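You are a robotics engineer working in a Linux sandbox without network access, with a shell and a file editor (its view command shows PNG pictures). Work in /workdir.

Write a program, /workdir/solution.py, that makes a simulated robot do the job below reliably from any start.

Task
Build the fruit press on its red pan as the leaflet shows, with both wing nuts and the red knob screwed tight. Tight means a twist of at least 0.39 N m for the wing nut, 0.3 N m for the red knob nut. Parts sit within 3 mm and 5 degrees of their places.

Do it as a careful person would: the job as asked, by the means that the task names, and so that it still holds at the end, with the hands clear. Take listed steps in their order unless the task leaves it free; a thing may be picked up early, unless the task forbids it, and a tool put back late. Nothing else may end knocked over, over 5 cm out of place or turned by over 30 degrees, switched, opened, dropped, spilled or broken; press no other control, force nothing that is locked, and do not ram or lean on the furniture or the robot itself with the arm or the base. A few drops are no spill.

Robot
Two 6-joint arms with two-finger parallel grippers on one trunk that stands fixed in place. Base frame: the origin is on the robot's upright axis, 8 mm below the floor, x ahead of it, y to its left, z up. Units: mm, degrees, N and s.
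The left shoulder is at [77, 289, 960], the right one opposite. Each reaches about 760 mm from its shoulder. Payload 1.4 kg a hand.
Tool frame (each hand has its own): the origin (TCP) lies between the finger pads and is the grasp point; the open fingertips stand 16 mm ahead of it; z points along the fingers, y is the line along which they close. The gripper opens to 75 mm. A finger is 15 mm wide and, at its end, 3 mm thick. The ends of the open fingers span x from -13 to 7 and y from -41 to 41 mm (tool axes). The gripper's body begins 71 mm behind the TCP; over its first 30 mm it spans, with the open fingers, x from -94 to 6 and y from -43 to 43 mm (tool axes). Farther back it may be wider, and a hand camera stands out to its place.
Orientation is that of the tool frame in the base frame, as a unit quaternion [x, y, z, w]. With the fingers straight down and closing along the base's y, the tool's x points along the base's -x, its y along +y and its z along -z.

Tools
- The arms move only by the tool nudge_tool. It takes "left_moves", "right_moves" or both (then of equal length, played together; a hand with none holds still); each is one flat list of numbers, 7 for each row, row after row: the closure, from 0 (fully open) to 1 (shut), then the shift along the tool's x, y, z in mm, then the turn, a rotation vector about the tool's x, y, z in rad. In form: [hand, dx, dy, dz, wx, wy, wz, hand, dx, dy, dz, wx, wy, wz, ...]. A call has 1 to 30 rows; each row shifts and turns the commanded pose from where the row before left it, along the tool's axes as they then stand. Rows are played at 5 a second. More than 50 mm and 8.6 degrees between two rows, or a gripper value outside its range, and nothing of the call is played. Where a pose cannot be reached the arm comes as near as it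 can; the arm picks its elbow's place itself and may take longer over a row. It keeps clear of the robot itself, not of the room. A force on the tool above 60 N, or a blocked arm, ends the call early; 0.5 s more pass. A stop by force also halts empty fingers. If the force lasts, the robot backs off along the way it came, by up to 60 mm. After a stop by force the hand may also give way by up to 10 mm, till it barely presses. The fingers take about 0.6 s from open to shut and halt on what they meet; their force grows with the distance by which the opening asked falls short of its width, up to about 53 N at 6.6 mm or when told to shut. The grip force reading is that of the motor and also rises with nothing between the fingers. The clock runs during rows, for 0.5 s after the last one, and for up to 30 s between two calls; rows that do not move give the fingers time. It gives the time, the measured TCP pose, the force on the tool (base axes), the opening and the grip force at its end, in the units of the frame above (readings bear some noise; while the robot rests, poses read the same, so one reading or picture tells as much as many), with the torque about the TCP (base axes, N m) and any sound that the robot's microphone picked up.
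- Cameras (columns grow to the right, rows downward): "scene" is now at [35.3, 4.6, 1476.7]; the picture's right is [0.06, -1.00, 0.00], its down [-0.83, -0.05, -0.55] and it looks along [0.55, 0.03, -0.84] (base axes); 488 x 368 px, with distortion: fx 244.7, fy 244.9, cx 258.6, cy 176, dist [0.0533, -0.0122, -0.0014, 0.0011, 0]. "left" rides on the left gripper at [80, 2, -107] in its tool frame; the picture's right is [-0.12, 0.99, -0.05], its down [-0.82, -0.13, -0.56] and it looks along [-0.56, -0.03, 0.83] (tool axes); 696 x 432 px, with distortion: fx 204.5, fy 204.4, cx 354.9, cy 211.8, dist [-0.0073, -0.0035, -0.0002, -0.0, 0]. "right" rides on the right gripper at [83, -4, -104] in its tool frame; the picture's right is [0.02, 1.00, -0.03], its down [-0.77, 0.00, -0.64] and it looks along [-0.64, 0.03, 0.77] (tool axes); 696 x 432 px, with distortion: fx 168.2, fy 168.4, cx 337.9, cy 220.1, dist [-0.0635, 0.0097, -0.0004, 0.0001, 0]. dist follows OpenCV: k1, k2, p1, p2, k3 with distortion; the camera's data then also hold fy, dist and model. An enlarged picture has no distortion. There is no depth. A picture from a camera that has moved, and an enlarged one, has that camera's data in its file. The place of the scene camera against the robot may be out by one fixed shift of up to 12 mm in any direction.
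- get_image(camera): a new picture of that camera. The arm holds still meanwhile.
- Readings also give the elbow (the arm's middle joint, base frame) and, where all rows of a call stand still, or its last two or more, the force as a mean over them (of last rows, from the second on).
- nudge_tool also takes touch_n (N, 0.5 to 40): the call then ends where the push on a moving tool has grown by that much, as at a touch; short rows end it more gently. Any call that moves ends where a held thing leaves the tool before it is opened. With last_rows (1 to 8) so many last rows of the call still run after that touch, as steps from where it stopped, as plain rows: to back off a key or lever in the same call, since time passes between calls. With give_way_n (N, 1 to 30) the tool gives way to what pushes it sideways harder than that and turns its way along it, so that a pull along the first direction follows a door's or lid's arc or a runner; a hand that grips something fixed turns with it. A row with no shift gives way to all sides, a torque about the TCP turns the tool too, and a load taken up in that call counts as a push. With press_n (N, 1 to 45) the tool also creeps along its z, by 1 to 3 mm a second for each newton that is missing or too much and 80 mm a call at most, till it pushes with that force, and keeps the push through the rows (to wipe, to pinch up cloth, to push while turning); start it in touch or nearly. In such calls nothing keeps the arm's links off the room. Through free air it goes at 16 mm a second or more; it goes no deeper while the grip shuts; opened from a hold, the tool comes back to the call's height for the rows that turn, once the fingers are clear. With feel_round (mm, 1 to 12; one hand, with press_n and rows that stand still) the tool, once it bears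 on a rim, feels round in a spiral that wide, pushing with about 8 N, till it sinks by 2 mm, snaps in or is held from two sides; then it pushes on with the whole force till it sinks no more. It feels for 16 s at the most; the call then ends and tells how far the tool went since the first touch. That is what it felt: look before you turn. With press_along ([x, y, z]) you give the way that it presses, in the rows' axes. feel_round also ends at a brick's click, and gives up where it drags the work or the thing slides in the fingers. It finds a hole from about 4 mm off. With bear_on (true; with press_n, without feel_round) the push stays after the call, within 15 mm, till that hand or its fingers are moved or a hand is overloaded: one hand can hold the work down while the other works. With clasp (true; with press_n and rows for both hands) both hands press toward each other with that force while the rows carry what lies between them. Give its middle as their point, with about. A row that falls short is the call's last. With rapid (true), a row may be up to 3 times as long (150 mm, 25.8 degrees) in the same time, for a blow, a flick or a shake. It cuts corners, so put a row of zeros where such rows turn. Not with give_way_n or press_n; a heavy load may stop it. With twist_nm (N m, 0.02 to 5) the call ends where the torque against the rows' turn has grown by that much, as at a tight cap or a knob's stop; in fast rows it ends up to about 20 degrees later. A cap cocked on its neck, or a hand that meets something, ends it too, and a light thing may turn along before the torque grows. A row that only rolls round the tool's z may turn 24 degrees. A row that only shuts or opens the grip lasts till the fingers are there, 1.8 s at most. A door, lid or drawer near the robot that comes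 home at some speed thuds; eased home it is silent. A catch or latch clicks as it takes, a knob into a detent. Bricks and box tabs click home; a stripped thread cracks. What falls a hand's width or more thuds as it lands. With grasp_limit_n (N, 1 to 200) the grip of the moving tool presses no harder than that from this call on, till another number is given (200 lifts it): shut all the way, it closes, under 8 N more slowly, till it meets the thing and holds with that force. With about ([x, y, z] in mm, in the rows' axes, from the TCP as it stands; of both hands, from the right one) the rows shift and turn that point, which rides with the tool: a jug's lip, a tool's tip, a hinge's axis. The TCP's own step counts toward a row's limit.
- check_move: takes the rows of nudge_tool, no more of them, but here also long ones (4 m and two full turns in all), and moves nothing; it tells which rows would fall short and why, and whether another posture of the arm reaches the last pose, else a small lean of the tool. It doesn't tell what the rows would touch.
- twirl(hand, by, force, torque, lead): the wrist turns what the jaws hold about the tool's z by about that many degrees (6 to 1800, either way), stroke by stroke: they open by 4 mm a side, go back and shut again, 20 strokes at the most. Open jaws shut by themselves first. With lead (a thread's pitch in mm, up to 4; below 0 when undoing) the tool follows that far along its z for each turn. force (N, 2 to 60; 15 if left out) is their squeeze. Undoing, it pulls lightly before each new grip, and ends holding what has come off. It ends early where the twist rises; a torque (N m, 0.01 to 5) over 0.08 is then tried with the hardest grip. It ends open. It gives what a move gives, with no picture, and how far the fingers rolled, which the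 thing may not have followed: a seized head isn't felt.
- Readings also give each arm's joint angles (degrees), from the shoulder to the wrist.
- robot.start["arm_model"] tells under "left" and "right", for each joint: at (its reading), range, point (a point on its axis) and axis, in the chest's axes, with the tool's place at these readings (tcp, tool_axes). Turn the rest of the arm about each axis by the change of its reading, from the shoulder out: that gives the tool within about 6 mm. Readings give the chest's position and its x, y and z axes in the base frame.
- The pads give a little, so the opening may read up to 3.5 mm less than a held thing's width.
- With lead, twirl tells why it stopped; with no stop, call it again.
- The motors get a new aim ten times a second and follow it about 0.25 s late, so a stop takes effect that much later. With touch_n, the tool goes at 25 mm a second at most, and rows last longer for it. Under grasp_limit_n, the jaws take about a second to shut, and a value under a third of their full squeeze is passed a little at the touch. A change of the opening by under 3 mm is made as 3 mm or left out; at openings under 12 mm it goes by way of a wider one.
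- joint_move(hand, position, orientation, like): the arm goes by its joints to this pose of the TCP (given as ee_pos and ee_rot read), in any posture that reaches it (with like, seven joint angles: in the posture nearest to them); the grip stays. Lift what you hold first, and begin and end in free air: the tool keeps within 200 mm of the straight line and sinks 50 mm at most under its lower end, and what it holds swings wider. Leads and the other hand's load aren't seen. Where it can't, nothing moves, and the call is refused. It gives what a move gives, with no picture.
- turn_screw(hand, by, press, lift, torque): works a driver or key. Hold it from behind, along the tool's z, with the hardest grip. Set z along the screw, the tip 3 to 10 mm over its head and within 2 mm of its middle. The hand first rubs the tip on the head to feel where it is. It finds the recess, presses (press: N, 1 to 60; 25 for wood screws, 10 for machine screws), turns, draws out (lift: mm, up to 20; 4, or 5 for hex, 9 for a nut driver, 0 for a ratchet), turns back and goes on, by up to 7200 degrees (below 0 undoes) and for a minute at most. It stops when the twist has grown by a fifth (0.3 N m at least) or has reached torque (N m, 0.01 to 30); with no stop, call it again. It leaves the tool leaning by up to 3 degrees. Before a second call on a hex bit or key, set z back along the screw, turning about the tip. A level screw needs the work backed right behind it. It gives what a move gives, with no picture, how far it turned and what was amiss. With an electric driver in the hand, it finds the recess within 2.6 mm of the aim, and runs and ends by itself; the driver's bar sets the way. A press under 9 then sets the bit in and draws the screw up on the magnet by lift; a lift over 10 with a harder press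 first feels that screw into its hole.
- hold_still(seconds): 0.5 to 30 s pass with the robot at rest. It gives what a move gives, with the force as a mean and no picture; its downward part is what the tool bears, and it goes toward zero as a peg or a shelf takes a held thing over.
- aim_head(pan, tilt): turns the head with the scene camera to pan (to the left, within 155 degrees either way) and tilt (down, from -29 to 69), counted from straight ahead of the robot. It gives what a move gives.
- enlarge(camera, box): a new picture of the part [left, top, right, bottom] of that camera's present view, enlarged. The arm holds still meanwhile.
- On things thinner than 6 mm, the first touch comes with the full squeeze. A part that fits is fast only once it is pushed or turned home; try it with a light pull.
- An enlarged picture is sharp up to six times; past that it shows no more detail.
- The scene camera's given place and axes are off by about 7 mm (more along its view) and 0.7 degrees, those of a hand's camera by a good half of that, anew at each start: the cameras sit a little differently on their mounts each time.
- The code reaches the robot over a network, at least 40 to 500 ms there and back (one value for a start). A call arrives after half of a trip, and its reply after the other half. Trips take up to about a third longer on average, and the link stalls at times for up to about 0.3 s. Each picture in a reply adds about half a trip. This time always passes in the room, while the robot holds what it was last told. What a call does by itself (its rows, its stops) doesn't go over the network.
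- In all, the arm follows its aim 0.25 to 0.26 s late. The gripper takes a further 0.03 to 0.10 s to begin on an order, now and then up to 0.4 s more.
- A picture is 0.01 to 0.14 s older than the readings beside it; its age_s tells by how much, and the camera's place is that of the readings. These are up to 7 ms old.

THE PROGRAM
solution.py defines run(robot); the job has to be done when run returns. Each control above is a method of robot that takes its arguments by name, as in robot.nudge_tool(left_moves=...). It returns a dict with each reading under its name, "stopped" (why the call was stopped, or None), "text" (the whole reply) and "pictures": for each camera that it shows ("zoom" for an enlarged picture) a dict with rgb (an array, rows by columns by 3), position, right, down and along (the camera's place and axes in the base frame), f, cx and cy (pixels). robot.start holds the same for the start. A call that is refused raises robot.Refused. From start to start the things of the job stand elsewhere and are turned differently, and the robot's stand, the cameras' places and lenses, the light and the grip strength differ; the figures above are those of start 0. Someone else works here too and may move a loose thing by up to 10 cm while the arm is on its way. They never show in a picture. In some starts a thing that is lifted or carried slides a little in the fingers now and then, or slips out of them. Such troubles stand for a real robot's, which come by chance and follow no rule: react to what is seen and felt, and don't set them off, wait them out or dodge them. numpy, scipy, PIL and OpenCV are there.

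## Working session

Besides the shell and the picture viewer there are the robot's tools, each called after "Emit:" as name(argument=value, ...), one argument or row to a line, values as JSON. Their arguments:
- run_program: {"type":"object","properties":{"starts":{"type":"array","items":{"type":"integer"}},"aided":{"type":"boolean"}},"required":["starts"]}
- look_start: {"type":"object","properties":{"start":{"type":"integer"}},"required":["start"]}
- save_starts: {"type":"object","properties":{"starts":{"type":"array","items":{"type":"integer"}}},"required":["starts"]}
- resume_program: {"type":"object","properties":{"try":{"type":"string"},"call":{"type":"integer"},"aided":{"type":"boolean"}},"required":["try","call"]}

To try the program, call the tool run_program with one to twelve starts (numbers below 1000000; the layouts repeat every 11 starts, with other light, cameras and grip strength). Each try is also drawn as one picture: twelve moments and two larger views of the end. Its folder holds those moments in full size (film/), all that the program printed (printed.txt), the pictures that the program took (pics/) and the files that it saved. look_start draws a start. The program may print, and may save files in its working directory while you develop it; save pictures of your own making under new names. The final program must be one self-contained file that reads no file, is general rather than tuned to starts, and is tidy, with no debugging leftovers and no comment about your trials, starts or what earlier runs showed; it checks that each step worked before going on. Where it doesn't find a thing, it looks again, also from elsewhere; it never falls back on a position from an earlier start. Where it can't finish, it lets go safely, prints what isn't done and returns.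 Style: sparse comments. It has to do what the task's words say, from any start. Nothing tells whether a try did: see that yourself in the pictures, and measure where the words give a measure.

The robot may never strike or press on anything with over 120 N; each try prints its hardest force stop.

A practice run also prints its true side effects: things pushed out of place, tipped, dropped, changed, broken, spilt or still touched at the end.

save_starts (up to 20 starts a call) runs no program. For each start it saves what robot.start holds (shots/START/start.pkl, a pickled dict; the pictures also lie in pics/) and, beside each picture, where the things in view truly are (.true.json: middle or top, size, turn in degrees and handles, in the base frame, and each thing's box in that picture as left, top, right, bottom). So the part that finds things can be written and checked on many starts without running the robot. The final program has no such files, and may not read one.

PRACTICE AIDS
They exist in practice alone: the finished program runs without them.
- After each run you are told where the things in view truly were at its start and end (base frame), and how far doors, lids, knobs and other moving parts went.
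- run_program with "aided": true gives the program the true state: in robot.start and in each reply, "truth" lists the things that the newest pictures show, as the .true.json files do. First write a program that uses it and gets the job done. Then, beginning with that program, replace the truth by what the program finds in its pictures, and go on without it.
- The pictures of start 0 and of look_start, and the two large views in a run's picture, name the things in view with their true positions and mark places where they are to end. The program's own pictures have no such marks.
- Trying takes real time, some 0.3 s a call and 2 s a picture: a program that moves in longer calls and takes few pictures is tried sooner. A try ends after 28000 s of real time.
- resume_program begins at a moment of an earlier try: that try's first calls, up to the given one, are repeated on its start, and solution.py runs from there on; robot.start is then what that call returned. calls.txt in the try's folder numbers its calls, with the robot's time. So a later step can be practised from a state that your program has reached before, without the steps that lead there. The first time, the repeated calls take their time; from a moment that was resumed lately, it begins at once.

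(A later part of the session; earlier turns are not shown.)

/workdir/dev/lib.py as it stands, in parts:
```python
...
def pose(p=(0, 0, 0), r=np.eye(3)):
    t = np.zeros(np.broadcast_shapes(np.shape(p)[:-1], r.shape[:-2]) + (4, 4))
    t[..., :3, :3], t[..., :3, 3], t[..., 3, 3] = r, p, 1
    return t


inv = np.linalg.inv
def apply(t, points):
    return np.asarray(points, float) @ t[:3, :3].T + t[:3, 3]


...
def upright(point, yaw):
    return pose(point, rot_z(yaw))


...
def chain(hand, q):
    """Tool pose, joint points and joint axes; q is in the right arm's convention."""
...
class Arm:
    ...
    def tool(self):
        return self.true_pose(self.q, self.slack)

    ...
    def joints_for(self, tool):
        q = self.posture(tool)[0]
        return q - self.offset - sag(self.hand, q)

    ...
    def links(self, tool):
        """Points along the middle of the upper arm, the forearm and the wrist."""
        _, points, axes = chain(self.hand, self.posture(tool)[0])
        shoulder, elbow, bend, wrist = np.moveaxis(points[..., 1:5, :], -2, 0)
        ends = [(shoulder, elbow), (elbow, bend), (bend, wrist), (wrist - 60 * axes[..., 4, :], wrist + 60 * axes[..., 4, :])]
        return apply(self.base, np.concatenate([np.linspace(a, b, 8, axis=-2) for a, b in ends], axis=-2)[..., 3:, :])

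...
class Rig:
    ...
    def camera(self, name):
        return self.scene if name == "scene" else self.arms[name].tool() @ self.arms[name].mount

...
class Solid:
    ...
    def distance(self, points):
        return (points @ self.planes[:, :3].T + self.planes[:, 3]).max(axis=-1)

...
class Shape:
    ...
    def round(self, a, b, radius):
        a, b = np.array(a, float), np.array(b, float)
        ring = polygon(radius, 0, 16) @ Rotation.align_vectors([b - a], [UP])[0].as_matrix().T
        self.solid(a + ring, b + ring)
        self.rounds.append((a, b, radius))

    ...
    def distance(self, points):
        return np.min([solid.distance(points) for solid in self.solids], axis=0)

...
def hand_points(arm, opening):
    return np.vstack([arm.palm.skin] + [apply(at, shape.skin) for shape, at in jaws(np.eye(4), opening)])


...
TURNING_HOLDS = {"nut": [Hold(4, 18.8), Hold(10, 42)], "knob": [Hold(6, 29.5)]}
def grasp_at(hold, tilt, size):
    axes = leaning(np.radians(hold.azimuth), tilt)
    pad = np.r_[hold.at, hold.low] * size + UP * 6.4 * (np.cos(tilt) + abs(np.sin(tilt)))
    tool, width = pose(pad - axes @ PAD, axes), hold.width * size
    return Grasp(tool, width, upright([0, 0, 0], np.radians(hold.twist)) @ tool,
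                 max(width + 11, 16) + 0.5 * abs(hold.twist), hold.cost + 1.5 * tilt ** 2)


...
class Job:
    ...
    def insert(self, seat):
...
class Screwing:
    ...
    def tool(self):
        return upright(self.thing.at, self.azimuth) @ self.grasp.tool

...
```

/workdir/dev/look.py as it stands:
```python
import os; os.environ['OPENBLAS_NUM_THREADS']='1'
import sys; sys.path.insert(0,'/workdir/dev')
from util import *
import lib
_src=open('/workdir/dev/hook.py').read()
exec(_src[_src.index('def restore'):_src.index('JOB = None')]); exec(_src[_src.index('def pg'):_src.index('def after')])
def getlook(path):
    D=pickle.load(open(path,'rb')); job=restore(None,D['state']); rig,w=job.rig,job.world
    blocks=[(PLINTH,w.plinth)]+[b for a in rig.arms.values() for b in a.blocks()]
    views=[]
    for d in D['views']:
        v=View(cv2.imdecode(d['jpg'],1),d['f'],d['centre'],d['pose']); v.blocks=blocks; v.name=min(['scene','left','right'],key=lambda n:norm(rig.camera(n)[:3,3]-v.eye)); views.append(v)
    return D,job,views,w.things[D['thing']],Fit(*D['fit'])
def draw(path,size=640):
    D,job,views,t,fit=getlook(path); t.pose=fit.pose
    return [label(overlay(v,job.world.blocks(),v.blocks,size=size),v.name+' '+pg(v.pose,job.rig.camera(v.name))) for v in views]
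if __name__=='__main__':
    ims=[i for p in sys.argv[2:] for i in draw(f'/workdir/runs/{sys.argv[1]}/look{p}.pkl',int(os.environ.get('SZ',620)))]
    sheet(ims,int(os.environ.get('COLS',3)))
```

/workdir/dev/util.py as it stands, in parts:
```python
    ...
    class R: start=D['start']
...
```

View /workdir/tmp/a.png

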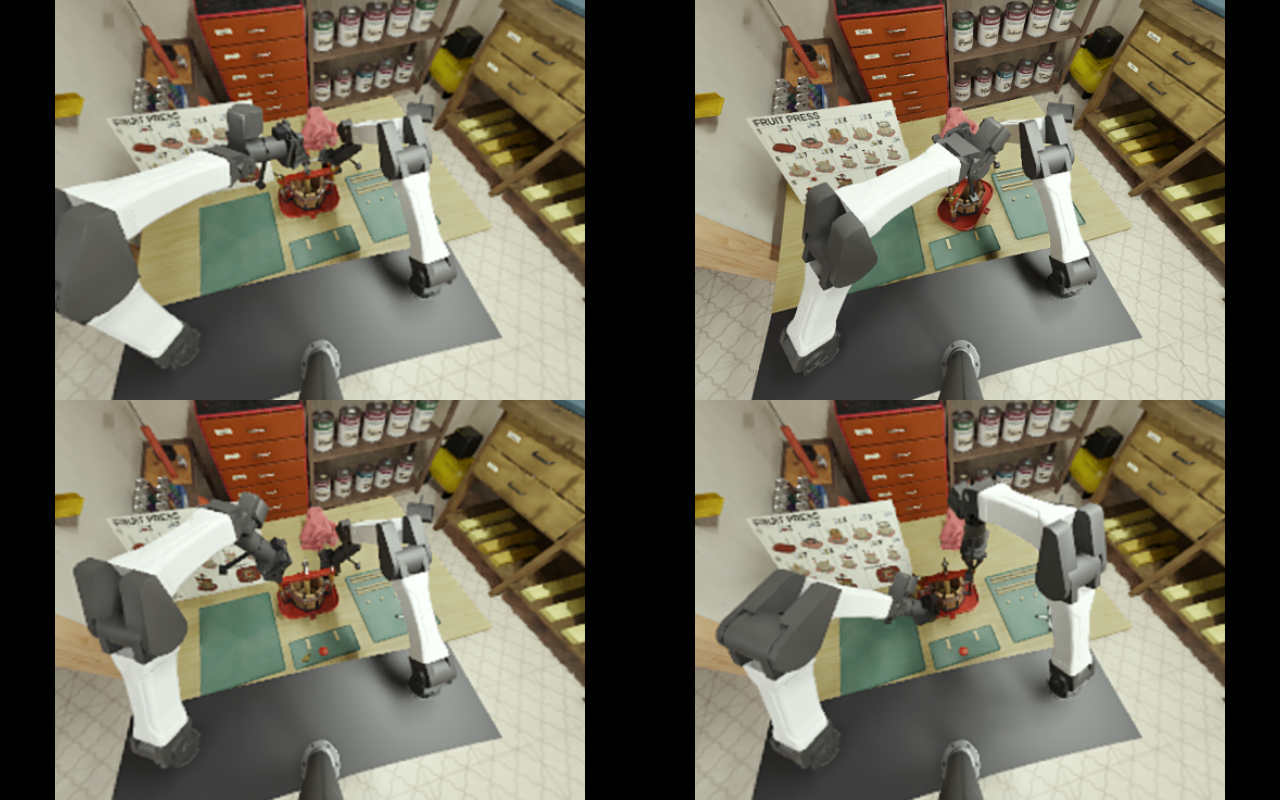

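```bash
cd /workdir && cat > tmp/o5.py <<'E'
import sys; sys.path.insert(0,'/workdir/dev')
from look import *
from scipy.spatial import cKDTree
for tag in '710_seat','721_seat':
    D,job,views,t,fit=getlook(f'/workdir/runs/025_start4/look{tag}.pkl'); L,R=job.rig.arms['left'],job.rig.arms['right']; w=job.world
    print('offsets',np.degrees(L.offset),np.degrees(R.offset), 'cam',L.mount[:3,3],R.mount[:3,3])
    print('R pts\n',chain('right',R.q)[1],R.tool()[:3,3],np.degrees(R.q),'cam',job.rig.camera('right')[:3,3])
    for az in 380,365,350:
        T=upright(fit.pose[:3,3],np.radians(az))@grasp_at(TURNING_HOLDS['knob'][0],np.radians(67.5),w.size).tool
        q=L.joints_for(T); print(az,np.degrees(q),'\n',chain('left',q)[1][2:5],'cam',(T@L.mount)[:3,3])
        A={'links':L.links(T),'hand':apply(T,hand_points(L,46))}; B={'links':R.links(R.tool()),'hand':apply(R.tool(),hand_points(R,22))}
        for a in A:
            for b in B:
                d,i=cKDTree(B[b]).query(A[a]); k=d.argmin(); print('  ',a,b,d.min().round(),A[a][k],B[b][i[k]])
        P=apply(T,L.palm.skin); print('  palm to',[(x.kind,round(x.shape.distance(apply(inv(x.pose),P)).min())) for x in w.things if x.shape.distance(apply(inv(x.pose),P)).min()<60])
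E
python3 tmp/o5.py; awk '/SCREW knob/{f=1} f' runs/025_start4/log.txt | grep -A1 "leant\|reach" | cut -c1-200
```

```text
offsets [-0.1  0.1  0.1 -2.7 -1.6  0.7] [ 0.   0.5  0.1  1.7  0.3 -1.7] cam [  84.3    6.7 -105.3] [ 75.4 -11.4 -99.8]
R pts
 [[  60.  -300.   960. ]
 [  79.9 -297.6  960. ]
 [ 295.9 -272.  1109.6]
 [ 519.2 -245.6  995.3]
 [ 529.9 -244.3  922.1]
 [ 529.9 -244.3  922.1]] [ 528.  -139.3  774.3] [  6.8  55.5  75.2  40.9 -51.3 -79.2] cam [ 541.9 -264.   778.7]
380 [-56.1  43.5  54.7  55.4 -62.  -59.4] 
 [[ 172.5  132.5 1151.4]
 [ 312.5  -75.9 1175.6]
 [ 330.8 -103.2 1109.3]] cam [ 317.1 -101.3  960.4]
   links links 121.0 [ 341.3 -154.2 1131.1] [ 329.7 -264.7 1083.9]
   links hand 264.0 [ 316.6 -116.4 1106.4] [ 484.5 -150.1  904.9]
   hand links 121.0 [ 399.  -135.  1026.2] [ 425.6 -253.2 1035.3]
   hand hand 108.0 [461.4 -83.5 987. ] [ 484.5 -150.1  904.9]
  palm to [('beam', 48), ('handle', 40), ('knob', 39)]
365 [-54.4  28.7  82.7  21.1 -51.1 -34.9] 
 [[ 145.6  180.5 1191.5]
 [ 291.1  -22.7 1157.9]
 [ 322.9  -67.1 1107.9]] cam [311.  -65.7 960.4]
   links links 172.0 [ 326.2 -105.  1148.1] [ 329.7 -264.7 1083.9]
   links hand 275.0 [ 288.7  -50.1 1069.6] [ 484.5 -150.1  904.9]
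   hand links 138.0 [ 401.9 -117.7 1029. ] [ 425.6 -253.2 1035.3]
   hand hand 108.0 [455.  -85.9 987. ] [ 484.5 -150.1  904.9]
  palm to [('beam', 53), ('handle', 37), ('knob', 39)]
350 [-51.3  21.1  96.5   4.2 -36.1 -20.3] 
 [[ 131.9  210.4 1206.4]
 [ 285.2   19.3 1146.1]
 [ 324.5  -29.7 1107.1]] cam [314.3 -29.7 960.4]
   links links 218.0 [ 323.8  -58.6 1154.5] [ 329.7 -264.7 1083.9]
   links hand 280.0 [ 288.2  -11.5 1050.1] [ 484.1 -132.   890.2]
   hand links 154.0 [ 393.9 -102.8 1041.2] [ 425.6 -253.2 1035.3]
   hand hand 110.0 [448.2 -86.5 987. ] [ 484.5 -150.1  904.9]
  palm to [('beam', 50), ('handle', 38), ('knob', 39)]
offsets [-0.1  0.1  0.1 -2.7 -1.6  0.7] [ 0.   0.5  0.1  1.7  0.3 -1.7] cam [  84.3    6.7 -105.3] [ 75.4 -11.4 -99.8]
R pts
 [[  60.  -300.   960. ]
 [  79.9 -297.8  960. ]
 [ 296.  -273.6 1109.7]
 [ 519.6 -248.6  995.6]
 [ 531.9 -247.2  922.7]
 [ 531.9 -247.2  922.7]] [ 533.9 -142.4  774.6] [  6.4  55.5  75.2  39.7 -51.  -79.3] cam [ 546.8 -267.2  779.5]
380 [-55.1  48.4  46.5  56.9 -61.5 -57.3] 
 [[ 184.5  121.9 1135.4]
 [ 327.2  -82.4 1174.3]
 [ 347.2 -111.  1109.1]] cam [ 333.5 -109.2  960.2]
   links links 120.0 [ 358.  -160.8 1132.6] [ 329.8 -266.5 1084. ]
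   links hand 256.0 [ 329.  -118.  1102.1] [ 487.3 -152.8  904.2]
   hand links 114.0 [ 415.4 -142.9 1026. ] [ 425.8 -255.6 1035.5]
   hand hand 103.0 [477.9 -91.5 986.8] [ 487.3 -152.8  904.2]
  palm to [('beam', 46), ('handle', 38), ('knob', 38)]
365 [-53.3  32.4  77.4  21.9 -50.3 -33.8] 
 [[ 156.3  170.7 1183. ]
 [ 306.2  -30.5 1156.8]
 [ 339.3  -74.9 1107.7]] cam [327.4 -73.6 960.2]
   links links 168.0 [ 342.8 -111.9 1148.5] [ 329.8 -266.5 1084. ]
   links hand 263.0 [ 298.7  -49.9 1055.7] [ 487.3 -152.8  904.2]
   hand links 130.0 [ 418.3 -125.6 1028.8] [ 425.8 -255.6 1035.5]
   hand hand 103.0 [471.4 -93.8 986.8] [ 487.3 -152.8  904.2]
  palm to [('beam', 52), ('handle', 37), ('knob', 38)]
350 [-50.2  24.6  91.7   5.1 -35.2 -19.6] 
 [[ 143.   200.3 1200.1]
 [ 300.5   11.  1145.5]
 [ 340.9  -37.5 1107. ]] cam [330.7 -37.6 960.2]
   links links 213.0 [ 340.4  -65.9 1154.5] [ 329.8 -266.5 1084. ]
   links hand 269.0 [ 304.4  -20.  1049.7] [ 487.3 -147.8  900.2]
   hand links 146.0 [ 409.  -110.9 1038. ] [ 425.8 -255.6 1035.5]
   hand hand 104.0 [464.6 -94.5 986.8] [ 487.3 -152.8  904.2]
  palm to [('beam', 49), ('handle', 37), ('knob', 39)]
 713  1625  1265   !! nudge_tool None ['left hand out of reach, approached as far as the arm can: row 4 (row 4: the arm would meet the other arm; short by 3.0 mm and 0.0 degrees)']
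 715  1628  1266   !! nudge_tool None ['left hand out of reach, approached as far as the arm can: row 1 (row 1: the arm would meet the other arm; short by 9.0 mm and 0.0 degrees)']
 716  1629  1267     descended [ -1.4  -0.8 -23.2][ 1.2  0.5 -0.1] [ 0.5 -1.4  1.9]
--
 722  1646  1310   !! nudge_tool None ['the left forearm leant on something, up to 6 N']
 722  1646  1310     swing 380 [ -0.9  -4.3 -12.1][ 0.3 -0.   0.3] [-0.6  1.4  0. ] tw -0.03 w 45.9 H [-4.6  4.6  0.3]
--
 724  1656  1339   !! nudge_tool None ['left hand out of reach, approached as far as the arm can: row 20 (row 20: the arm would meet the other arm; short by 4.0 mm and 3.0 degrees)']
 724  1656  1339     swing 380 [ 4.8 -9.9  6. ][-1.  -1.   3.7] [-2.1  4.4 -1.3] tw -0.02 w 45.6 H [-1.9  4.6  0.3]
--
 740  1692  1490   !! nudge_tool stopped in row 3 (left hand): the torque grew by the amount asked; the commanded pose is now the measured one ['the left forearm leant on something, up to 6 N', 'stopp
 740  1692  1490     swing 260 [0. 0. 0.][0. 0. 0.] [-0.6  0.2 -0.7] tw -0.01 w 28.6 H [-3.6  3.1  0.9]
--
 754  1724  1599   !! nudge_tool stopped in row 4 (left hand): the torque grew by the amount asked; the commanded pose is now the measured one ['the left forearm leant on something, up to 5 N', 'stopp
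 754  1724  1599     swing 260 [0. 0. 0.][0. 0. 0.] [-1.5  3.   1. ] tw -0.05 w 29.4 H [-3.7  3.   1. ]
--
 768  1756  1713   !! nudge_tool stopped in row 4 (left hand): the torque grew by the amount asked; the commanded pose is now the measured one ['the left forearm leant on something, up to 4 N', 'stopp
 768  1756  1713     swing 260 [0. 0. 0.][0. 0. 0.] [-0.5  2.2  1.1] tw -0.07 w 29.2 H [-3.7  3.   1.1]
--
 784  1791  1845   !! nudge_tool None ['the left forearm leant on something, up to 6 N']
 784  1791  1845     swing 380 [ 0.5 -1.1 -4.8][0.2 0.5 3.6] [-0.2  0.9 -0.1] tw 0.01 w 46.2 H [-3.5  2.9  1.1]
--
 798  1823  1984   !! nudge_tool None ['the left forearm leant on something, up to 4 N']
 798  1823  1984     swing 380 [-0.5 -1.1 -4.9][0.4 0.5 3.3] [0.6 1.  0.1] tw -0.01 w 46.2 H [-3.3  2.8  1.1]
--
 800  1834  2030   !! nudge_tool None ['the left forearm leant on something, up to 6 N']
 800  1834  2030     swing 380 [ 0.1 -3.1  2.2][-0.8  0.7  4. ] [-1.5  1.4 -0.8] tw -0.00 w 46.2 H [-4.2  3.1  1.2]
 801  1841  2065   !! nudge_tool None ['the left forearm leant on something, up to 8 N']
 801  1841  2065     swing 260 [-3.8  6.8  1.5][-2.7 -0.4  5.1] [-5.2  0.7  2.5] tw 0.03 w 29.4 H [-8.4  6.7  2.1]
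--
 802  1843  2072   !! nudge_tool None ["left hand out of reach, approached as far as the arm can: row 2 (row 2: the arm can't take that pose from this posture; short by 5.0 mm and 2.0 degrees)"]
 802  1843  2072     swing 380 [-1.3 -1.9  7.7][  4.3  -7.7 125.1] [0.1 0.1 4.3] tw 0.04 w 46.2 H [-8.3  6.5  2. ]
 803  1844  2079   !! nudge_tool stopped in row 2 (left hand): the torque grew by the amount asked; the commanded pose is now the measured one ['left hand out of reach, approached as far as the arm ca
 803  1844  2079     swing 260 [0. 0. 0.][0. 0. 0.] [ 0.4 -0.6  0.9] tw -0.03 w 30.2 H [-8.6  7.2  2.2]
--
 805  1852  2114   !! nudge_tool stopped in row 22 (right hand): the held thing left the tool; the commanded pose is now the measured one ['the left forearm leant on something, up to 18 N', 'stopped i
 805  1852  2114     swing 380 [0. 0. 0.][0. 0. 0.] [ 0.  -0.3  0.2] tw -0.03 w 46.2 H [-12.4  -3.1   1.1]
```

```bash
cd /workdir && grep -l "left the tool" runs/*/log.txt; for f in $(grep -l "left the tool" runs/*/log.txt | head -3); do echo $f; grep -B6 -A6 "left the tool" $f | cut -c1-220 | head -16; done; ls runs; cat src/solid.py | sed -n 1,157p
```

```text
runs/016_start0/log.txt
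runs/025_start4/log.txt
runs/016_start0/log.txt
 451   774   974     anchor q0.62 s2.4 [-0.7  0.4 -0. ][ 0.  -0.   0.1]
 451   774   974   SEATED plate q0.75 s1.0 [-1.6 -0.2  1. ][-0.3 -0.  -0. ]
 451   774   974 STATE 451 
 451   774   974 MOVE short sleeve [ 468.9 -321.7  749.4] right direct cost 3.1 tilt 45 w 17.5 short 0.0
 457   788   983     standing q0.80 s1.4 [-0.5  0.3  0. ][ 0.  -0.1 -3.3]
 460   793   988     gripped 16.2 [-0.2  1.  -1.3] [0.7 0.2 0.3]
 461   795   989   !! nudge_tool stopped in row 5 (right hand): the held thing left the tool; the commanded pose is now the measured one ['stopped in row 5 (right hand): the held thing left the tool; the commanded pose i
 461   795   989 Traceback (most recent call last):
  File "solution.py", line 1927, in run
    job.fill(P,seat); save(job)
    ~~~~~~~~^^^^^^^^
  File "solution.py", line 1849, in fill
    self.insert(seat)
runs/025_start4/log.txt
 802  1843  2072   !! nudge_tool None ["left hand out of reach, approached as far as the arm can: row 2 (row 2: the arm can't take that pose from this posture; short by 5.0 mm and 2.0 degrees)"]
 802  1843  2072     swing 380 [-1.3 -1.9  7.7][  4.3  -7.7 125.1] [0.1 0.1 4.3] tw 0.04 w 46.2 H [-8.3  6.5  2. ]
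 803  1844  2079   !! nudge_tool stopped in row 2 (left hand): the torque grew by the amount asked; the commanded pose is now the measured one ['left hand out of reach, approached as far as the arm can: row 2 (row 2: joi
 803  1844  2079     swing 260 [0. 0. 0.][0. 0. 0.] [ 0.4 -0.6  0.9] tw -0.03 w 30.2 H [-8.6  7.2  2.2]
 804  1845  2085     held 4.6 [-8.6  7.2  2. ][-0.1  0.5  2.2] [0.5 0.2 2.7]
 804  1845  2085   STROKE False [ 0.1 -0.3  2. ][  -0.     0.  -134.4]
 805  1852  2114   !! nudge_tool stopped in row 22 (right hand): the held thing left the tool; the commanded pose is now the measured one ['the left forearm leant on something, up to 18 N', 'stopped in row 22 (right hand
 805  1852  2114     swing 380 [0. 0. 0.][0. 0. 0.] [ 0.  -0.3  0.2] tw -0.03 w 46.2 H [-12.4  -3.1   1.1]
 805  1852  2114 Traceback (most recent call last):
  File "solution.py", line 2141, in run
    Screwing(job,[t for t in w.of(kind) if t.seat is seat][0]).run(); save(job)
    ~~~~~~~~~~~~~~~~~~~~~~~~~~~~~~~~~~~~~~~~~~~~~~~~~~~~~~~~~~~~~~^^
  File "solution.py", line 2044, in run
--
    r = old(s, *a, **k); fn(s, r, *a); return r
  File "solution.py", line 2028, in stroke
002_start0
003_start0
004_start0
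005_start0
005_start2
006_start0
007_start0
008_start0
009_start0
009_start1
009_start10
009_start2
009_start3
009_start4
009_start5
009_start6
009_start7
009_start8
009_start9
010_start0
010_start2
010_start3
011_start3
012_start3
013_start0
013_start3
014_start0
014_start2
015_start2
016_start0
016_start1
016_start2
016_start4
017_start4
018_start4
019_start4
020_start4
021_start4
022_start4
023_start4
024_start4
025_start4


def polygon(radius, z, sides=24, at=(0, 0), phase=0.0):
    a = phase + np.arange(sides) * 2 * np.pi / sides
    return np.c_[at[0] + radius * np.cos(a), at[1] + radius * np.sin(a), np.full(sides, float(z))]


def octagon(apothem, z):
    return polygon(apothem / np.cos(np.pi / 8), z, 8, phase=np.pi / 8)


def oblong(x0, x1, y0, y1, z):
    return np.array([[x0, y0, z], [x1, y0, z], [x1, y1, z], [x0, y1, z]], float)


def square(half, z):
    return oblong(-half, half, -half, half, z)


def turned(points, angle):
    return np.asarray(points, float) @ rot_z(angle).T


def between(a, b, count):
    return a + np.outer((np.arange(count) + 0.5) / count, b - a)


class Solid:
    """A convex body given by its corners."""

    def __init__(self, *corners):
        self.corners = np.vstack(corners)
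        hull = ConvexHull(self.corners)
        self.faces = self.corners[hull.simplices]
        self.planes = hull.equations[np.unique(hull.equations.round(4), axis=0, return_index=True)[1]]
        self.middle = (self.corners.min(axis=0) + self.corners.max(axis=0)) / 2
        self.radius = np.linalg.norm(self.corners - self.middle, axis=1).max()

    def distance(self, points):
        return (points @ self.planes[:, :3].T + self.planes[:, 3]).max(axis=-1)

    def hides(self, points, eye, grow):
        rays = eye - points
        rate = rays @ self.planes[:, :3].T
        cross = (grow - points @ self.planes[:, :3].T - self.planes[:, 3]) / np.where(rate == 0, 1e-9, rate)
        return np.where(rate < 0, cross, 0).max(axis=1).clip(0) < np.where(rate >= 0, cross, 1).min(axis=1).clip(None, 1)

    def skin(self, step):
        """Points on the surface, about step apart."""
        points = [self.corners]
        for a, b, c in self.faces:
            count = int(1.5 * max(np.linalg.norm(b - a), np.linalg.norm(c - a), np.linalg.norm(c - b)) / step) + 1
            i, j = np.triu_indices(count + 1)
            points.append(a + np.outer(i / count, b - a) + np.outer(1 - j / count, c - a))
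        points = np.vstack(points)
        return points[np.unique(np.round(points / step), axis=0, return_index=True)[1]]


class Shape:
    """Convex solids, and the lines and round outlines by which a part is seen."""

    def __init__(self, step=3.0):
        self.step = step
        self.solids, self.rounds = [], []
        self.points, self.tangents = np.zeros((0, 3)), np.zeros((0, 3))

    def solid(self, *corners):
        self.solids.append(Solid(*corners))

    def mark(self, points, tangents):
        self.points = np.vstack([self.points, points])
        self.tangents = np.vstack([self.tangents, np.broadcast_to(tangents, points.shape)])

    def lines(self, starts, ends):
        for a, b in zip(starts, ends):
            self.mark(between(a, b, max(1, int(np.linalg.norm(b - a) / self.step))), unit(b - a))

    def loops(self, *loops):
        for corners in loops:
            self.lines(corners, np.roll(corners, -1, axis=0))

    def circle(self, radius, z, at=(0, 0)):
        count = max(20, int(2 * np.pi * radius / self.step))
        self.mark(polygon(radius, z, count, at), polygon(1, 0, count, phase=np.pi / 2))

    def prism(self, bottom, top):
        self.solid(bottom, top)
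        self.loops(bottom, top)
        self.lines(bottom, top)

    def round(self, a, b, radius):
        a, b = np.array(a, float), np.array(b, float)
        ring = polygon(radius, 0, 16) @ Rotation.align_vectors([b - a], [UP])[0].as_matrix().T
        self.solid(a + ring, b + ring)
        self.rounds.append((a, b, radius))

    def post(self, radius, z0, z1, at=(0, 0), bore=0):
        self.round([*at, z0], [*at, z1], radius)
        self.circle(radius, z0, at)
        self.circle(radius, z1, at)
        if bore:
            self.circle(bore, z1 - 0.3, at)

    def scaled(self, size):
        shape = Shape(self.step)
        shape.solids = [Solid(solid.corners * size) for solid in self.solids]
        shape.rounds = [(a * size, b * size, radius * size) for a, b, radius in self.rounds]
        shape.mark(self.points * size, self.tangents)
        return shape

    def add(self, other, place):
        self.solids += [Solid(apply(place, solid.corners)) for solid in other.solids]
        self.rounds += [(apply(place, a), apply(place, b), radius) for a, b, radius in other.rounds]
        self.mark(apply(place, other.points), other.tangents @ place[:3, :3].T)

    def corners(self):
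        return np.vstack([solid.corners for solid in self.solids])

    def skin(self):
        return np.vstack([solid.skin(self.step + 2) for solid in self.solids])

    def core(self):
        return np.vstack([(solid.corners + solid.corners.mean(axis=0)) / 2 for solid in self.solids])

    def distance(self, points):
        return np.min([solid.distance(points) for solid in self.solids], axis=0)

    def balls(self):
        return np.array([solid.middle for solid in self.solids]), np.array([solid.radius for solid in self.solids])

    def outline(self, eye):
        """Points and directions of all lines, with those that round surfaces show to the eye."""
        points, tangents = [self.points], [self.tangents]
        for a, b, radius in self.rounds:
            axis, count = unit(b - a), max(2, int(np.linalg.norm(b - a) / self.step))
            facing = eye - a - (eye - a) @ axis * axis
            lean = min(radius / np.linalg.norm(facing), 0.99)
            facing = unit(facing)
            aside = np.sqrt(1 - lean ** 2) * np.cross(axis, facing)
            points += [between(a, b, count) + radius * (lean * facing + side * aside) for side in (-1, 1)]
            tangents.append(np.tile(axis, (2 * count, 1)))
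        return np.vstack(points), np.vstack(tangents)

    def hides(self, points, eye, grow):
        middles, radii = self.balls
        rays = unit(points - eye)
        along = (middles - eye) @ rays.T
        close = ((middles - eye) ** 2).sum(axis=1)[:, None] - along ** 2 < (radii[:, None] + abs(grow)) ** 2
        hidden = np.zeros(len(points), bool)
        for k in np.flatnonzero(close.any(axis=1)):
            if self.solids[k].distance(eye) > 3:
                hidden[close[k]] |= self.solids[k].hides(points[close[k]], eye, grow)
        return hidden
```

```bash
cd /workdir && ls runs/016_start0/film; ls runs/016_start0 | grep -v look; tail -30 runs/016_start0/printed.txt | cut -c1-250; for s in 0 1 2 4; do echo == $s; grep "in_hand\|MOVE " runs/016_start$s/log.txt | awk '/MOVE/{k=$5" "$6} /in_hand/{print k, $0}' | cut -c1-110 | tr -s ' ' | head -30; done
```

```text
00_0s.png
01_27s.png
02_61s.png
03_88s.png
04_152s.png
05_190s.png
06_258s.png
07_323s.png
08_404s.png
09_507s.png
10_663s.png
11_795s.png
calls.txt
film
film.png
log.txt
pics
printed.txt
solution.py
state101.pkl
state123.pkl
state145.pkl
state188.pkl
state212.pkl
state234.pkl
state256.pkl
state295.pkl
state338.pkl
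state363.pkl
state404.pkl
state427.pkl
state451.pkl
state461.pkl
state56.pkl
Trouble('the short sleeve is not in the fingers as it should be')
== 0
ring [565.7 69 144 279 in_hand q0.54 s2.2 [-0.5 0.1 1.2][-0.1 0.6 -0.1]
ring [565.7 79 160 300 in_hand q0.56 s2.2 [-0.3 0.1 -0.8][ 0.3 0.7 -0.3]
ring [565.7 86 171 317 in_hand q0.69 s2.2 [ 1.2 0.3 -0.3][-0. 0.8 0.2]
stave [ 113 219 375 in_hand q0.81 s2.1 [ 0.5 0.7 -0.3][ 0.1 0.1 -0.3]
stave [ 134 258 428 in_hand q0.84 s2.1 [-0.6 1.6 1.8][-0.6 0.2 1. ]
stave [ 160 304 481 in_hand q0.71 s2.2 [-1.2 -1.4 2.5][ 0.5 0. -0.8]
stave [438. 177 333 509 in_hand q0.80 s2.5 [0. 0.4 3.2][-0.1 0.3 -0.8]
stave [ 201 371 549 in_hand q0.80 s1.7 [-0.6 0.6 1.9][-0.1 -0. 0.1]
stave [ 224 404 587 in_hand q0.78 s1.7 [-0.3 -0.7 1.2][-0. 0.2 -0.3]
stave [ 245 436 626 in_hand q0.82 s1.5 [ 0.3 -1. 1.3][ 0.9 0.5 -0.2]
stave [ 269 478 670 in_hand q0.68 s2.7 [-1.4 0.1 2.7][-1.7 0.4 -0.9]
stave [438. 286 506 693 in_hand q0.76 s1.9 [ 0.1 -0.9 1.2][-0.4 0.4 -0.2]
stave [ 310 552 745 in_hand q0.72 s2.0 [-2.1 0.5 -3.1][-2. -0.1 -0.6]
stave [438. 328 585 777 in_hand q0.83 s2.1 [-1. 0.1 1.2][-0.3 -0. -0.5]
long sleeve 349 615 810 in_hand q0.67 s1.3 [ 0.9 -0.2 2.3][ 0.1 -1.2 -0.1]
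long sleeve 376 660 856 in_hand q0.69 s1.7 [ 0.4 -0.6 0. ][ 0.4 -0.7 0. ]
long sleeve 393 689 881 in_hand q0.64 s2.2 [-0.7 0.5 1.1][ 0.4 0.3 -0.5]
hoop [405.9 415 722 918 in_hand q0.67 s2.0 [-1.2 -0.7 1.7][ 0.6 -0.1 -0.2]
plate [ 440 759 956 in_hand q0.80 s2.8 [-0.7 0.4 0.2][ 0.1 0.3 -0.1]
== 1
ring [264.7 78 161 317 in_hand q0.58 s2.3 [-0. -0.1 -0. ][-0.1 0.4 -0.1]
stave [ 106 215 379 in_hand q0.77 s1.5 [0.8 0.7 2.5][-0.2 0.5 0.5]
stave [ 127 248 419 in_hand q0.76 s1.9 [-1.3 0.3 1.7][ 0.3 -0.2 0.5]
stave [ 147 282 461 in_hand q0.69 s1.9 [ 1.1 -0.1 -0.1][0.3 0.1 0.7]
stave [ 169 319 506 in_hand q0.82 s1.7 [-1.2 -0.2 0.9][-0.1 0.2 -0.6]
stave [ 190 356 548 in_hand q0.76 s1.3 [ 0.2 0.5 -0.2][0. 0.1 0.8]
stave [ 210 393 590 in_hand q0.73 s1.4 [-1. -1. 2.1][ 0. -0.1 0.5]
stave [ 235 436 635 in_hand q0.76 s2.0 [-2.2 -0.2 2.6][-0. -0.4 0.4]
stave [ 259 476 675 in_hand q0.75 s2.0 [-1.8 -0.3 2.7][ 0.3 -0.6 0.8]
long sleeve 280 512 719 in_hand q0.70 s1.2 [ 1.5 -0.9 2.7][1.1 1.5 0.6]
long sleeve 303 554 778 in_hand q0.70 s2.4 [0.3 0.5 0.3][ 0.2 -0.1 0. ]
hoop [424.7 326 594 822 in_hand q0.65 s2.2 [-0.9 1.2 2.4][ 0.3 -0.7 0.2]
hoop [424.7 330 598 827 in_hand q0.63 s2.2 [-0. -0.2 0. ][ 0. -0. -0.]
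plate [ 352 634 866 in_hand q0.72 s2.7 [-0.9 -0.1 2. ][ 0.4 -0.1 -0.1]
short sleeve 375 674 911 in_hand q0.71 s1.5 [ 0.1 -0.4 1. ][ 0.3 0.7 -0.4]
short sleeve 398 712 953 in_hand q0.67 s2.0 [-0.9 0.7 0.7][ 0. 0.1 -0. ]
beam [ 420 745 997 in_hand q0.58 s2.6 [-0.8 0.7 1.8][0.1 0.1 0.2]
== 2
ring [335.1 74 158 298 in_hand q0.46 s2.0 [0. 0.8 0.6][0.7 0.2 0.4]
ring [335.1 83 173 317 in_hand q0.60 s2.0 [0.9 0.6 0.1][-0.4 -0.2 -0.1]
stave [ 110 222 366 in_hand q0.75 s2.3 [0.8 0.3 0.7][-0.1 0.3 0.4]
stave [ 129 251 399 in_hand q0.68 s2.3 [ 0.7 -0.5 -0.4][0.2 0.3 0.5]
stave [ 151 287 440 in_hand q0.73 s1.5 [-0.6 0.2 -0.8][ 0.5 -0.1 0.8]
stave [ 171 321 480 in_hand q0.74 s1.6 [ 0.4 0.5 -2.8][ 0.5 -0.3 0.5]
stave [ 191 354 519 in_hand q0.77 s1.2 [ 0.2 2.1 -1.9][-0.4 -0.3 0.3]
stave [ 213 391 564 in_hand q0.72 s2.3 [-1.7 -0.1 1.3][ 0.5 -0.4 0.3]
stave [ 235 428 605 in_hand q0.78 s1.8 [-0.6 -0.1 -2.3][-0. -0.3 0.5]
stave [ 256 462 639 in_hand q0.72 s2.2 [-1. 0.6 -0.9][0.1 0.3 0.2]
long sleeve 278 496 674 in_hand q0.60 s1.6 [ 1.2 1.1 -0.9][ 0.2 -0. -0.2]
long sleeve 301 532 711 in_hand q0.73 s1.4 [-0.1 0.4 1.1][ 0.1 -0.3 -0.2]
hoop [508.4 328 580 760 in_hand q0.67 s1.9 [ 1.1 -0.5 -0.7][ 0.2 0.1 -0.5]
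plate [ 353 622 805 in_hand q0.75 s2.7 [-0.4 0.2 0.4][ 0.3 0. -0.1]
short sleeve 377 662 845 in_hand q0.49 s1.6 [ 2.3 -0.2 -1.1][ 0.5 6. -0.5]
== 4
ring [278.9 74 171 306 in_hand q0.63 s2.0 [ 1.2 -0.4 3.6][-0.3 0.4 -0. ]
ring [278.9 80 179 316 in_hand q0.59 s2.0 [-0.8 0.1 0.5][-0. 0.1 -0.3]
stave [ 108 237 375 in_hand q0.71 s1.3 [0.1 0.4 3. ][0.2 0. 0.5]
stave [ 129 275 417 in_hand q0.70 s1.8 [-1.8 -0.5 2.4][ 0.1 0.2 -1. ]
stave [ 151 321 467 in_hand q0.65 s1.6 [0.2 0.3 1.7][-0.5 0.2 -0.5]
stave [ 171 354 510 in_hand q0.72 s2.0 [-0.9 -0.3 0.4][ 0.5 0.2 -0. ]
stave [ 192 395 552 in_hand q0.76 s2.1 [ 1.3 -0.2 -2.1][ 0.1 -0.3 0.3]
stave [ 212 431 590 in_hand q0.73 s1.6 [ 0.7 -0.4 0.5][-0.4 -0.3 -0.3]
stave [ 236 476 636 in_hand q0.71 s1.9 [ 2.3 -0.1 5.4][ 0.2 -0.3 -0.1]
stave [ 240 481 642 in_hand q0.70 s1.9 [ 0.3 -0.2 -0.4][0. 0. 0.1]
stave [ 262 528 690 in_hand q0.63 s2.2 [-0.7 0.9 0.3][-0.8 -0.2 -0.2]
stave [324. 279 560 720 in_hand q0.82 s1.1 [-0.4 1.1 3.3][-0.5 0.3 -0.1]
long sleeve 302 601 764 in_hand q0.75 s1.9 [-0.2 0.3 1.2][-0.2 0.3 -0.1]
long sleeve 329 656 815 in_hand q0.64 s1.9 [-1. 1.5 1.3][-0.2 -0.4 0.2]
hoop [434.8 354 702 861 in_hand q0.61 s2.1 [0.6 0.4 0.9][ 0.3 0.2 -0.3]
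plate [ 376 742 901 in_hand q0.74 s2.3 [ 0.7 -0.5 0.7][ 0.2 0.8 -0.1]
short sleeve 401 791 959 in_hand q0.80 s1.1 [ 0.7 -0.6 0.5][-0.3 1.1 -0.2]
short sleeve 424 836 1005 in_hand q0.64 s1.3 [-0. 0.7 2.4][ 0.3 1.3 -0.2]
beam [271.1 444 869 1047 in_hand q0.60 s2.4 [0.8 0.8 2.1][-0. 0.1 0. ]
```

View /workdir/runs/016_start0/film.png

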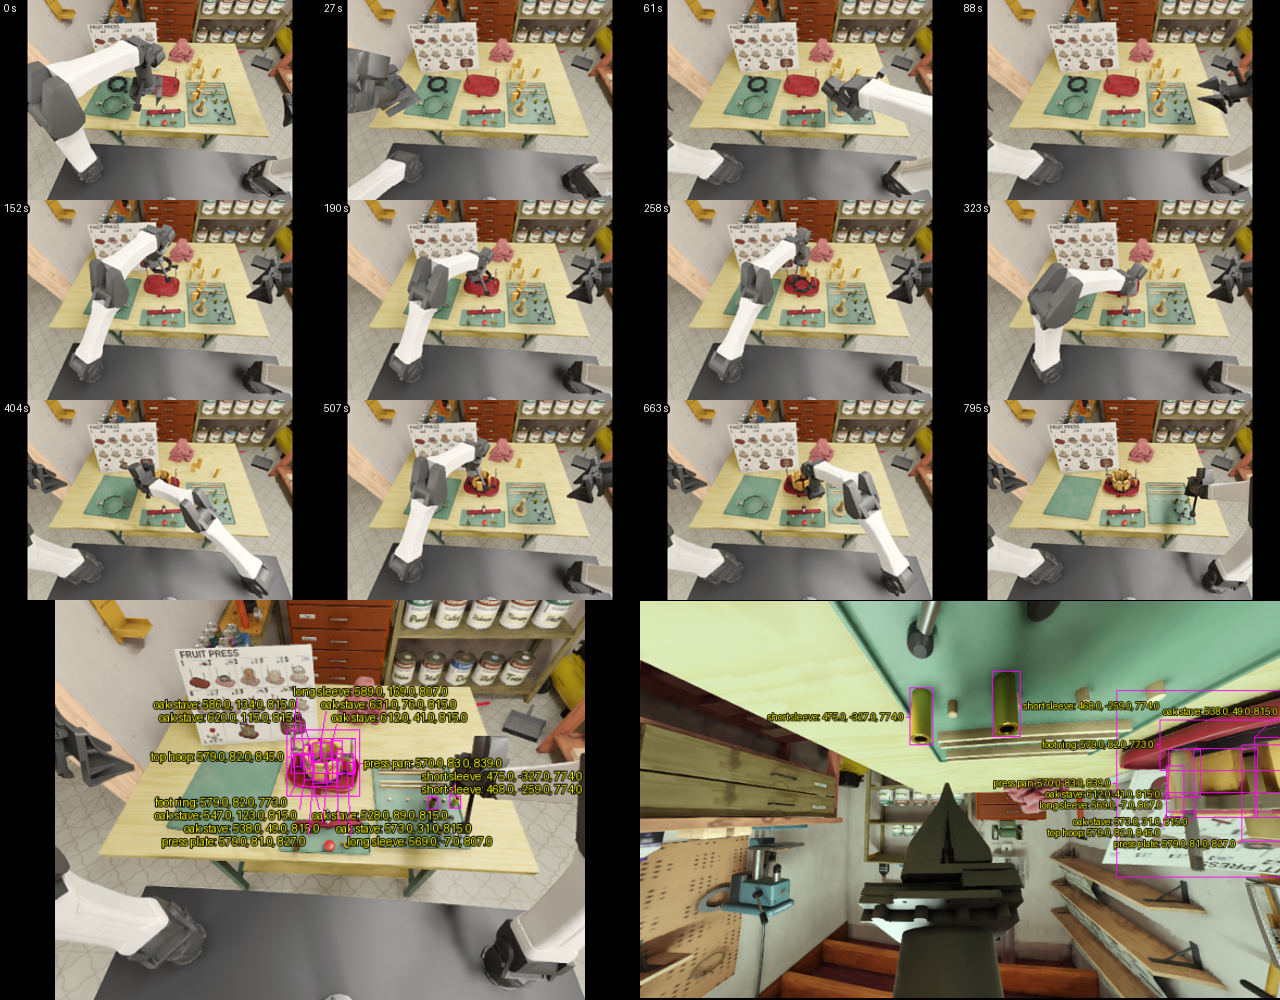

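```bash
cd /workdir && rm -rf src_bak1 && cp -r src src_bak1 && cat dev/ed.py && sed -n 110,262p src/view.py && cat dev/tplan.py
```

```text
def sub(f,a,b):
    f=f if '/' in f else f'/workdir/src/{f}.py'
    s=open(f).read(); assert s.count(a)==1,(f,a,s.count(a)); open(f,'w').write(s.replace(a,b))
def cut(f,a,b,new):
    """replace from marker a up to (not including) marker b"""
    f=f if '/' in f else f'/workdir/src/{f}.py'
    s=open(f).read(); assert s.count(a)==1,(f,a,s.count(a)); i=s.index(a); j=s.index(b,i+1) if b else len(s); open(f,'w').write(s[:i]+new+s[j:])

def triangulate(cameras, seen_by, number, rays):
    count = number.max() + 1
    way = unit(np.einsum("nij,nj->ni", cameras[seen_by, :3, :3], np.c_[rays, np.ones(len(rays))]))
    across = np.eye(3) - way[:, :, None] * way[:, None]
    eyes = cameras[seen_by, :3, 3]
    lhs = summed(number, across + 3e-4 * np.eye(3), count)
    rhs = summed(number, np.einsum("nij,nj->ni", across, eyes) + 3e-4 * (eyes + 1000 * way), count)
    return np.linalg.solve(lhs, rhs[..., None])[..., 0]


def adjust(model, spread, firmness, seen_by, number, rays, weight):
    """Bundle adjustment in which model(errors) predicts the cameras to within firmness."""
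    errors = np.zeros(len(spread))
    cameras = model(errors)
    size, count = 6 * len(cameras), number.max() + 1
    tie = 1 / np.ravel(firmness) ** 2
    rows = np.broadcast_to(6 * seen_by[:, None, None] + np.arange(6)[:, None], (len(rays), 6, 3)).ravel()
    columns = np.broadcast_to(3 * number[:, None, None] + np.arange(3), (len(rays), 6, 3)).ravel()
    for turn in range(32):
        expected = model(errors)
        if turn in (0, 3, 6, 10, 14, 20):
            points = triangulate(cameras, seen_by, number, rays)
            slope = np.column_stack([np.ravel([gap(a, b) for a, b in zip(model(errors + 0.01 * d), expected)]) /
                                     (0.01 * s) for d, s in zip(np.diag(spread), spread)])
        axes = cameras[seen_by, :3, :3]
        reach = points[number] - cameras[seen_by, :3, 3]
        local = np.einsum("nji,nj->ni", axes, reach)
        depth = np.maximum(local[:, 2:], 40)
        miss = (local[:, :2] / depth - rays) * weight[:, None]
        by_local = np.concatenate([np.tile(np.eye(2), (len(rays), 1, 1)), -(local[:, :2] / depth)[..., None]], axis=2)
        by_point = np.einsum("nij,nkj->nik", by_local, axes) * (weight[:, None] / depth)[..., None]
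        by_camera = np.concatenate([-by_point, np.cross(by_point, reach[:, None])], axis=2)
        off = np.linalg.norm(miss, axis=1)
        trust = (local[:, 2] > 40) / (1 + (off / max(0.5, 15 * 0.78 ** turn)) ** 2) / 0.4 ** 2
        pair = lambda a, b: np.einsum("n,nia,nib->nab", trust, a, b)
        pull = lambda a: np.einsum("n,nia,ni->na", trust, a, miss)
        point_block = summed(number, pair(by_point, by_point), count)
        point_block = np.linalg.inv(point_block * (1 + 1e-5 * np.eye(3)) + 1e-5 * np.eye(3))
        point_block = sparse.bsr_matrix((point_block, np.arange(count), np.arange(count + 1))).tocsr()
        point_pull = summed(number, pull(by_point), count).ravel()
        mixed = sparse.csr_matrix((pair(by_camera, by_point).ravel(), (rows, columns)), shape=(size, 3 * count))
        link = np.hstack([np.eye(size), -slope])
        stray = np.ravel([gap(a, b) for a, b in zip(cameras, expected)])
        lhs = link.T @ (link * tie[:, None]) + np.diag(np.r_[np.zeros(size), spread ** -2])
        rhs = link.T @ (tie * stray) + np.r_[np.zeros(size), errors / spread ** 2]
        lhs[:size, :size] += (sparse.block_diag(list(summed(seen_by, pair(by_camera, by_camera), len(cameras)))) -
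                              mixed @ point_block @ mixed.T).toarray()
        rhs[:size] += summed(seen_by, pull(by_camera), len(cameras)).ravel() - mixed @ (point_block @ point_pull)
        step = -np.linalg.solve(lhs, rhs)
        points = points - (point_block @ (point_pull + mixed.T @ step[:size])).reshape(-1, 3)
        cameras = np.array([nudged(c, d) for c, d in zip(cameras, step[:size].reshape(-1, 6))])
        errors = errors + step[size:]
    firm = (np.bincount(number, off < 1) >= 3) & (np.bincount(number, off > 1.5) == 0)
    return errors, cameras, points[firm]


def calibrate(rig, shots, scene_view):
    """Finds the arms' joint offsets, bases and camera mounts, and the scene camera's pose, from pictures of the room."""
    views = [view for _, _, _, view in shots] + [scene_view]
    found = []
    for arm, _, _, view in shots:
        dark = np.percentile([v.rgb.max(axis=2) for a, _, _, v in shots if a is arm], 70, axis=0) < 105
        dark[:int(view.centre[1] - 0.15 * view.f)] = False
        found.append(features(view, cv2.dilate(dark.astype(np.uint8), np.ones((21, 21))) == 0))
    found.append(features(scene_view, True))
    arms = list(rig.arms.values())
    mounts, scene = [arm.mount for arm in arms], rig.scene
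    spread = np.r_[np.tile(np.r_[np.radians([0.3, 0.7, 0.7, 2.5, 2.5, 3]), [8] * 3, [0.012] * 3, 3, 3, 6, [0.008] * 3], 2),
                   [7] * 3, [0.01] * 3]

    def model(errors):
        for arm, mount, own in zip(arms, mounts, errors[:36].reshape(2, 18)):
            arm.offset = own[:6]
            arm.base = nudged(pose(base_of(arm.hand)), own[6:12]) @ pose(-base_of(arm.hand))
            arm.mount = mount @ nudged(np.eye(4), own[12:])
        return np.array([arm.true_pose(q, slack) @ arm.mount for arm, q, slack, _ in shots] +
                        [nudged(scene, errors[36:])])

    firmness = [[0.35] * 3 + [0.0012] * 3] * len(views)
    errors, cameras, cloud = adjust(model, spread, firmness, *tracks(views, found))
    model(errors)
    for view, camera in zip(views, cameras):
        view.pose = camera
    rig.scene = cameras[-1]
    return cloud


def box_around(rig, name, points, most):
    """The box of a camera's plain picture that holds the points, enlarging no more than most times."""
    lens = rig.lens[name]
    local = apply(inv(rig.camera(name)), points)
    rays = local[:, :2] / np.maximum(local[:, 2:], 20)
    size = np.array(lens["size"])
    uv = np.clip(distorted(lens, np.clip(rays, -0.55 * size / lens["f"], 0.55 * size / lens["f"])), 0, size)
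    half = np.maximum(np.ptp(uv, axis=0), size / most) / 2
    middle = np.clip((uv.min(axis=0) + uv.max(axis=0)) / 2, half, size - half)
    return middle - half, middle + half


def enlarged(rig, name, low, high):
    box = [int(v) for v in np.r_[np.floor(low), np.ceil(high)].clip(0, np.tile(rig.lens[name]["size"], 2))]
    return View.of(rig.robot.enlarge(camera=name, box=box)["pictures"]["zoom"], rig.camera(name))


def mosaic(rig, points, f):
    """One scene picture of focal length f, put together from enlargements that cover the points."""
    lens = rig.lens["scene"]
    low, high = box_around(rig, "scene", points, 6)
    tile = np.array(lens["size"]) * lens["f"] / f
    counts = np.maximum(1, np.ceil((high - low) / tile - 0.1)).astype(int)
    step = (high - low) / counts
    tiles = [enlarged(rig, "scene", low + step * k - 2, low + step * np.add(k, 1) + 2) for k in np.ndindex(*counts)]
    if len(tiles) == 1:
        return tiles[0]
    corners = np.array([(np.array([[0, 0], t.rgb.shape[1::-1]]) - t.centre) / t.f for t in tiles]).reshape(-1, 2)
    centre, size = -corners.min(axis=0) * f, tuple(int(v) for v in np.ptp(corners, axis=0) * f)
    total, weight = np.zeros(size[::-1] + (3,), np.float32), np.zeros(size[::-1], np.float32)
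    for view in tiles:
        warp = np.c_[np.eye(2) * f / view.f, centre - view.centre * f / view.f]
        fade = np.minimum(ndimage.distance_transform_edt(np.pad(view.valid, 1))[1:-1, 1:-1] - 1, 12)
        fade = cv2.warpAffine(fade.astype(np.float32), warp, size)
        total += fade[..., None] * cv2.warpAffine(view.rgb, warp, size, flags=cv2.INTER_CUBIC,
                                                  borderMode=cv2.BORDER_REPLICATE)
        weight += fade
    rgb = np.clip(total / np.maximum(weight, 1e-6)[..., None], 0, 255).astype(np.uint8)
    return View(rgb, f, centre, rig.scene, ndimage.binary_erosion(weight > 0.5, iterations=3))


PARK = np.radians([-60, 0, 95, 70, 0, 0])
CALIBRATION = np.radians([
    [-31, -22, 97, 71, -7, -61], [-9, 31, 57, 79, -27, -102], [46, 1, 113, 63, 45, -83], [51, 30, 77, 72, 53, -83],
    [43, -9, 124, 16, 34, -76], [10, -39, 116, 65, 22, -51], [49, -41, 140, 28, 15, 101], [44, 27, 48, 79, 19, 91],
    [6, 2, 105, 49, -51, 32], [-10, 12, 104, 61, -57, 108], [-24, 14, 103, 77, -45, 72]])


def mirrored(arm, q):
    side = SIDE[arm.hand]
    return q * [side, 1, 1, 1, side, side]


def tour(rig):
    """Pictures from many postures high over the table; leaves both arms parked."""
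    shots = []
    for arm in rig.arms.values():
        arm.swing(mirrored(arm, PARK))
    for arm in rig.arms.values():
        for q in CALIBRATION:
            arm.swing(mirrored(arm, q), rest=2)
            picture = rig.robot.get_image(camera=arm.hand)["pictures"][arm.hand]
            shots.append((arm, arm.q, arm.slack, View.of(picture, camera_pose(picture))))
        arm.swing(mirrored(arm, PARK))
    return shots
import os; os.environ['OPENBLAS_NUM_THREADS']='1'
import sys,time; sys.path.insert(0,'/workdir/dev')
from util import *
for s in map(int,sys.argv[1:]):
    rig,w=offline(s); out=[]; t0=time.time(); at={a:a.true_pose(mirrored(a,PARK)) for a in rig.arms.values()}; home=dict(at); n=0
    for group in seats(w.size):
        kind=group[0].kind; P=Planner(rig,w,kind)
        for seat in P.order(group):
            for i in range(3):
                try: m,direct=P.next_move([t for t in w.of(kind) if not t.seat],seat)
                except Trouble as e: out.append(f'{kind} FAIL'); break
                a=m.arm; out.append(f"{kind[:3] if direct else '>'} {a.hand[0]}{m.cost:.0f} t{np.degrees(np.arccos(-m.grasp.tool[2,2])):.0f}"+(f" d{m.short:.0f}" if m.short>1 else ''))
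                try:
                    n+=len(route(a,Relief(w),at[a],raised(m.source@m.grasp.approach,35),hand_points(a,m.grasp.opening)))
                    at=dict(home); at[a]=raised(m.target@m.grasp.tool,(seat.entry if direct else 20)+8)
                    n+=len(route(a,Relief(w,m.thing),m.source@m.grasp.approach,at[a],np.vstack([hand_points(a,m.grasp.width),apply(inv(m.grasp.tool),m.thing.shape.skin)])))
                except Trouble: out[-1]+=' NOROUTE'
                m.thing.pose=m.target
                if direct: m.thing.seat=seat; break
    print(s,f'{time.time()-t0:.0f}s',n,'|'.join(out),flush=True)
```

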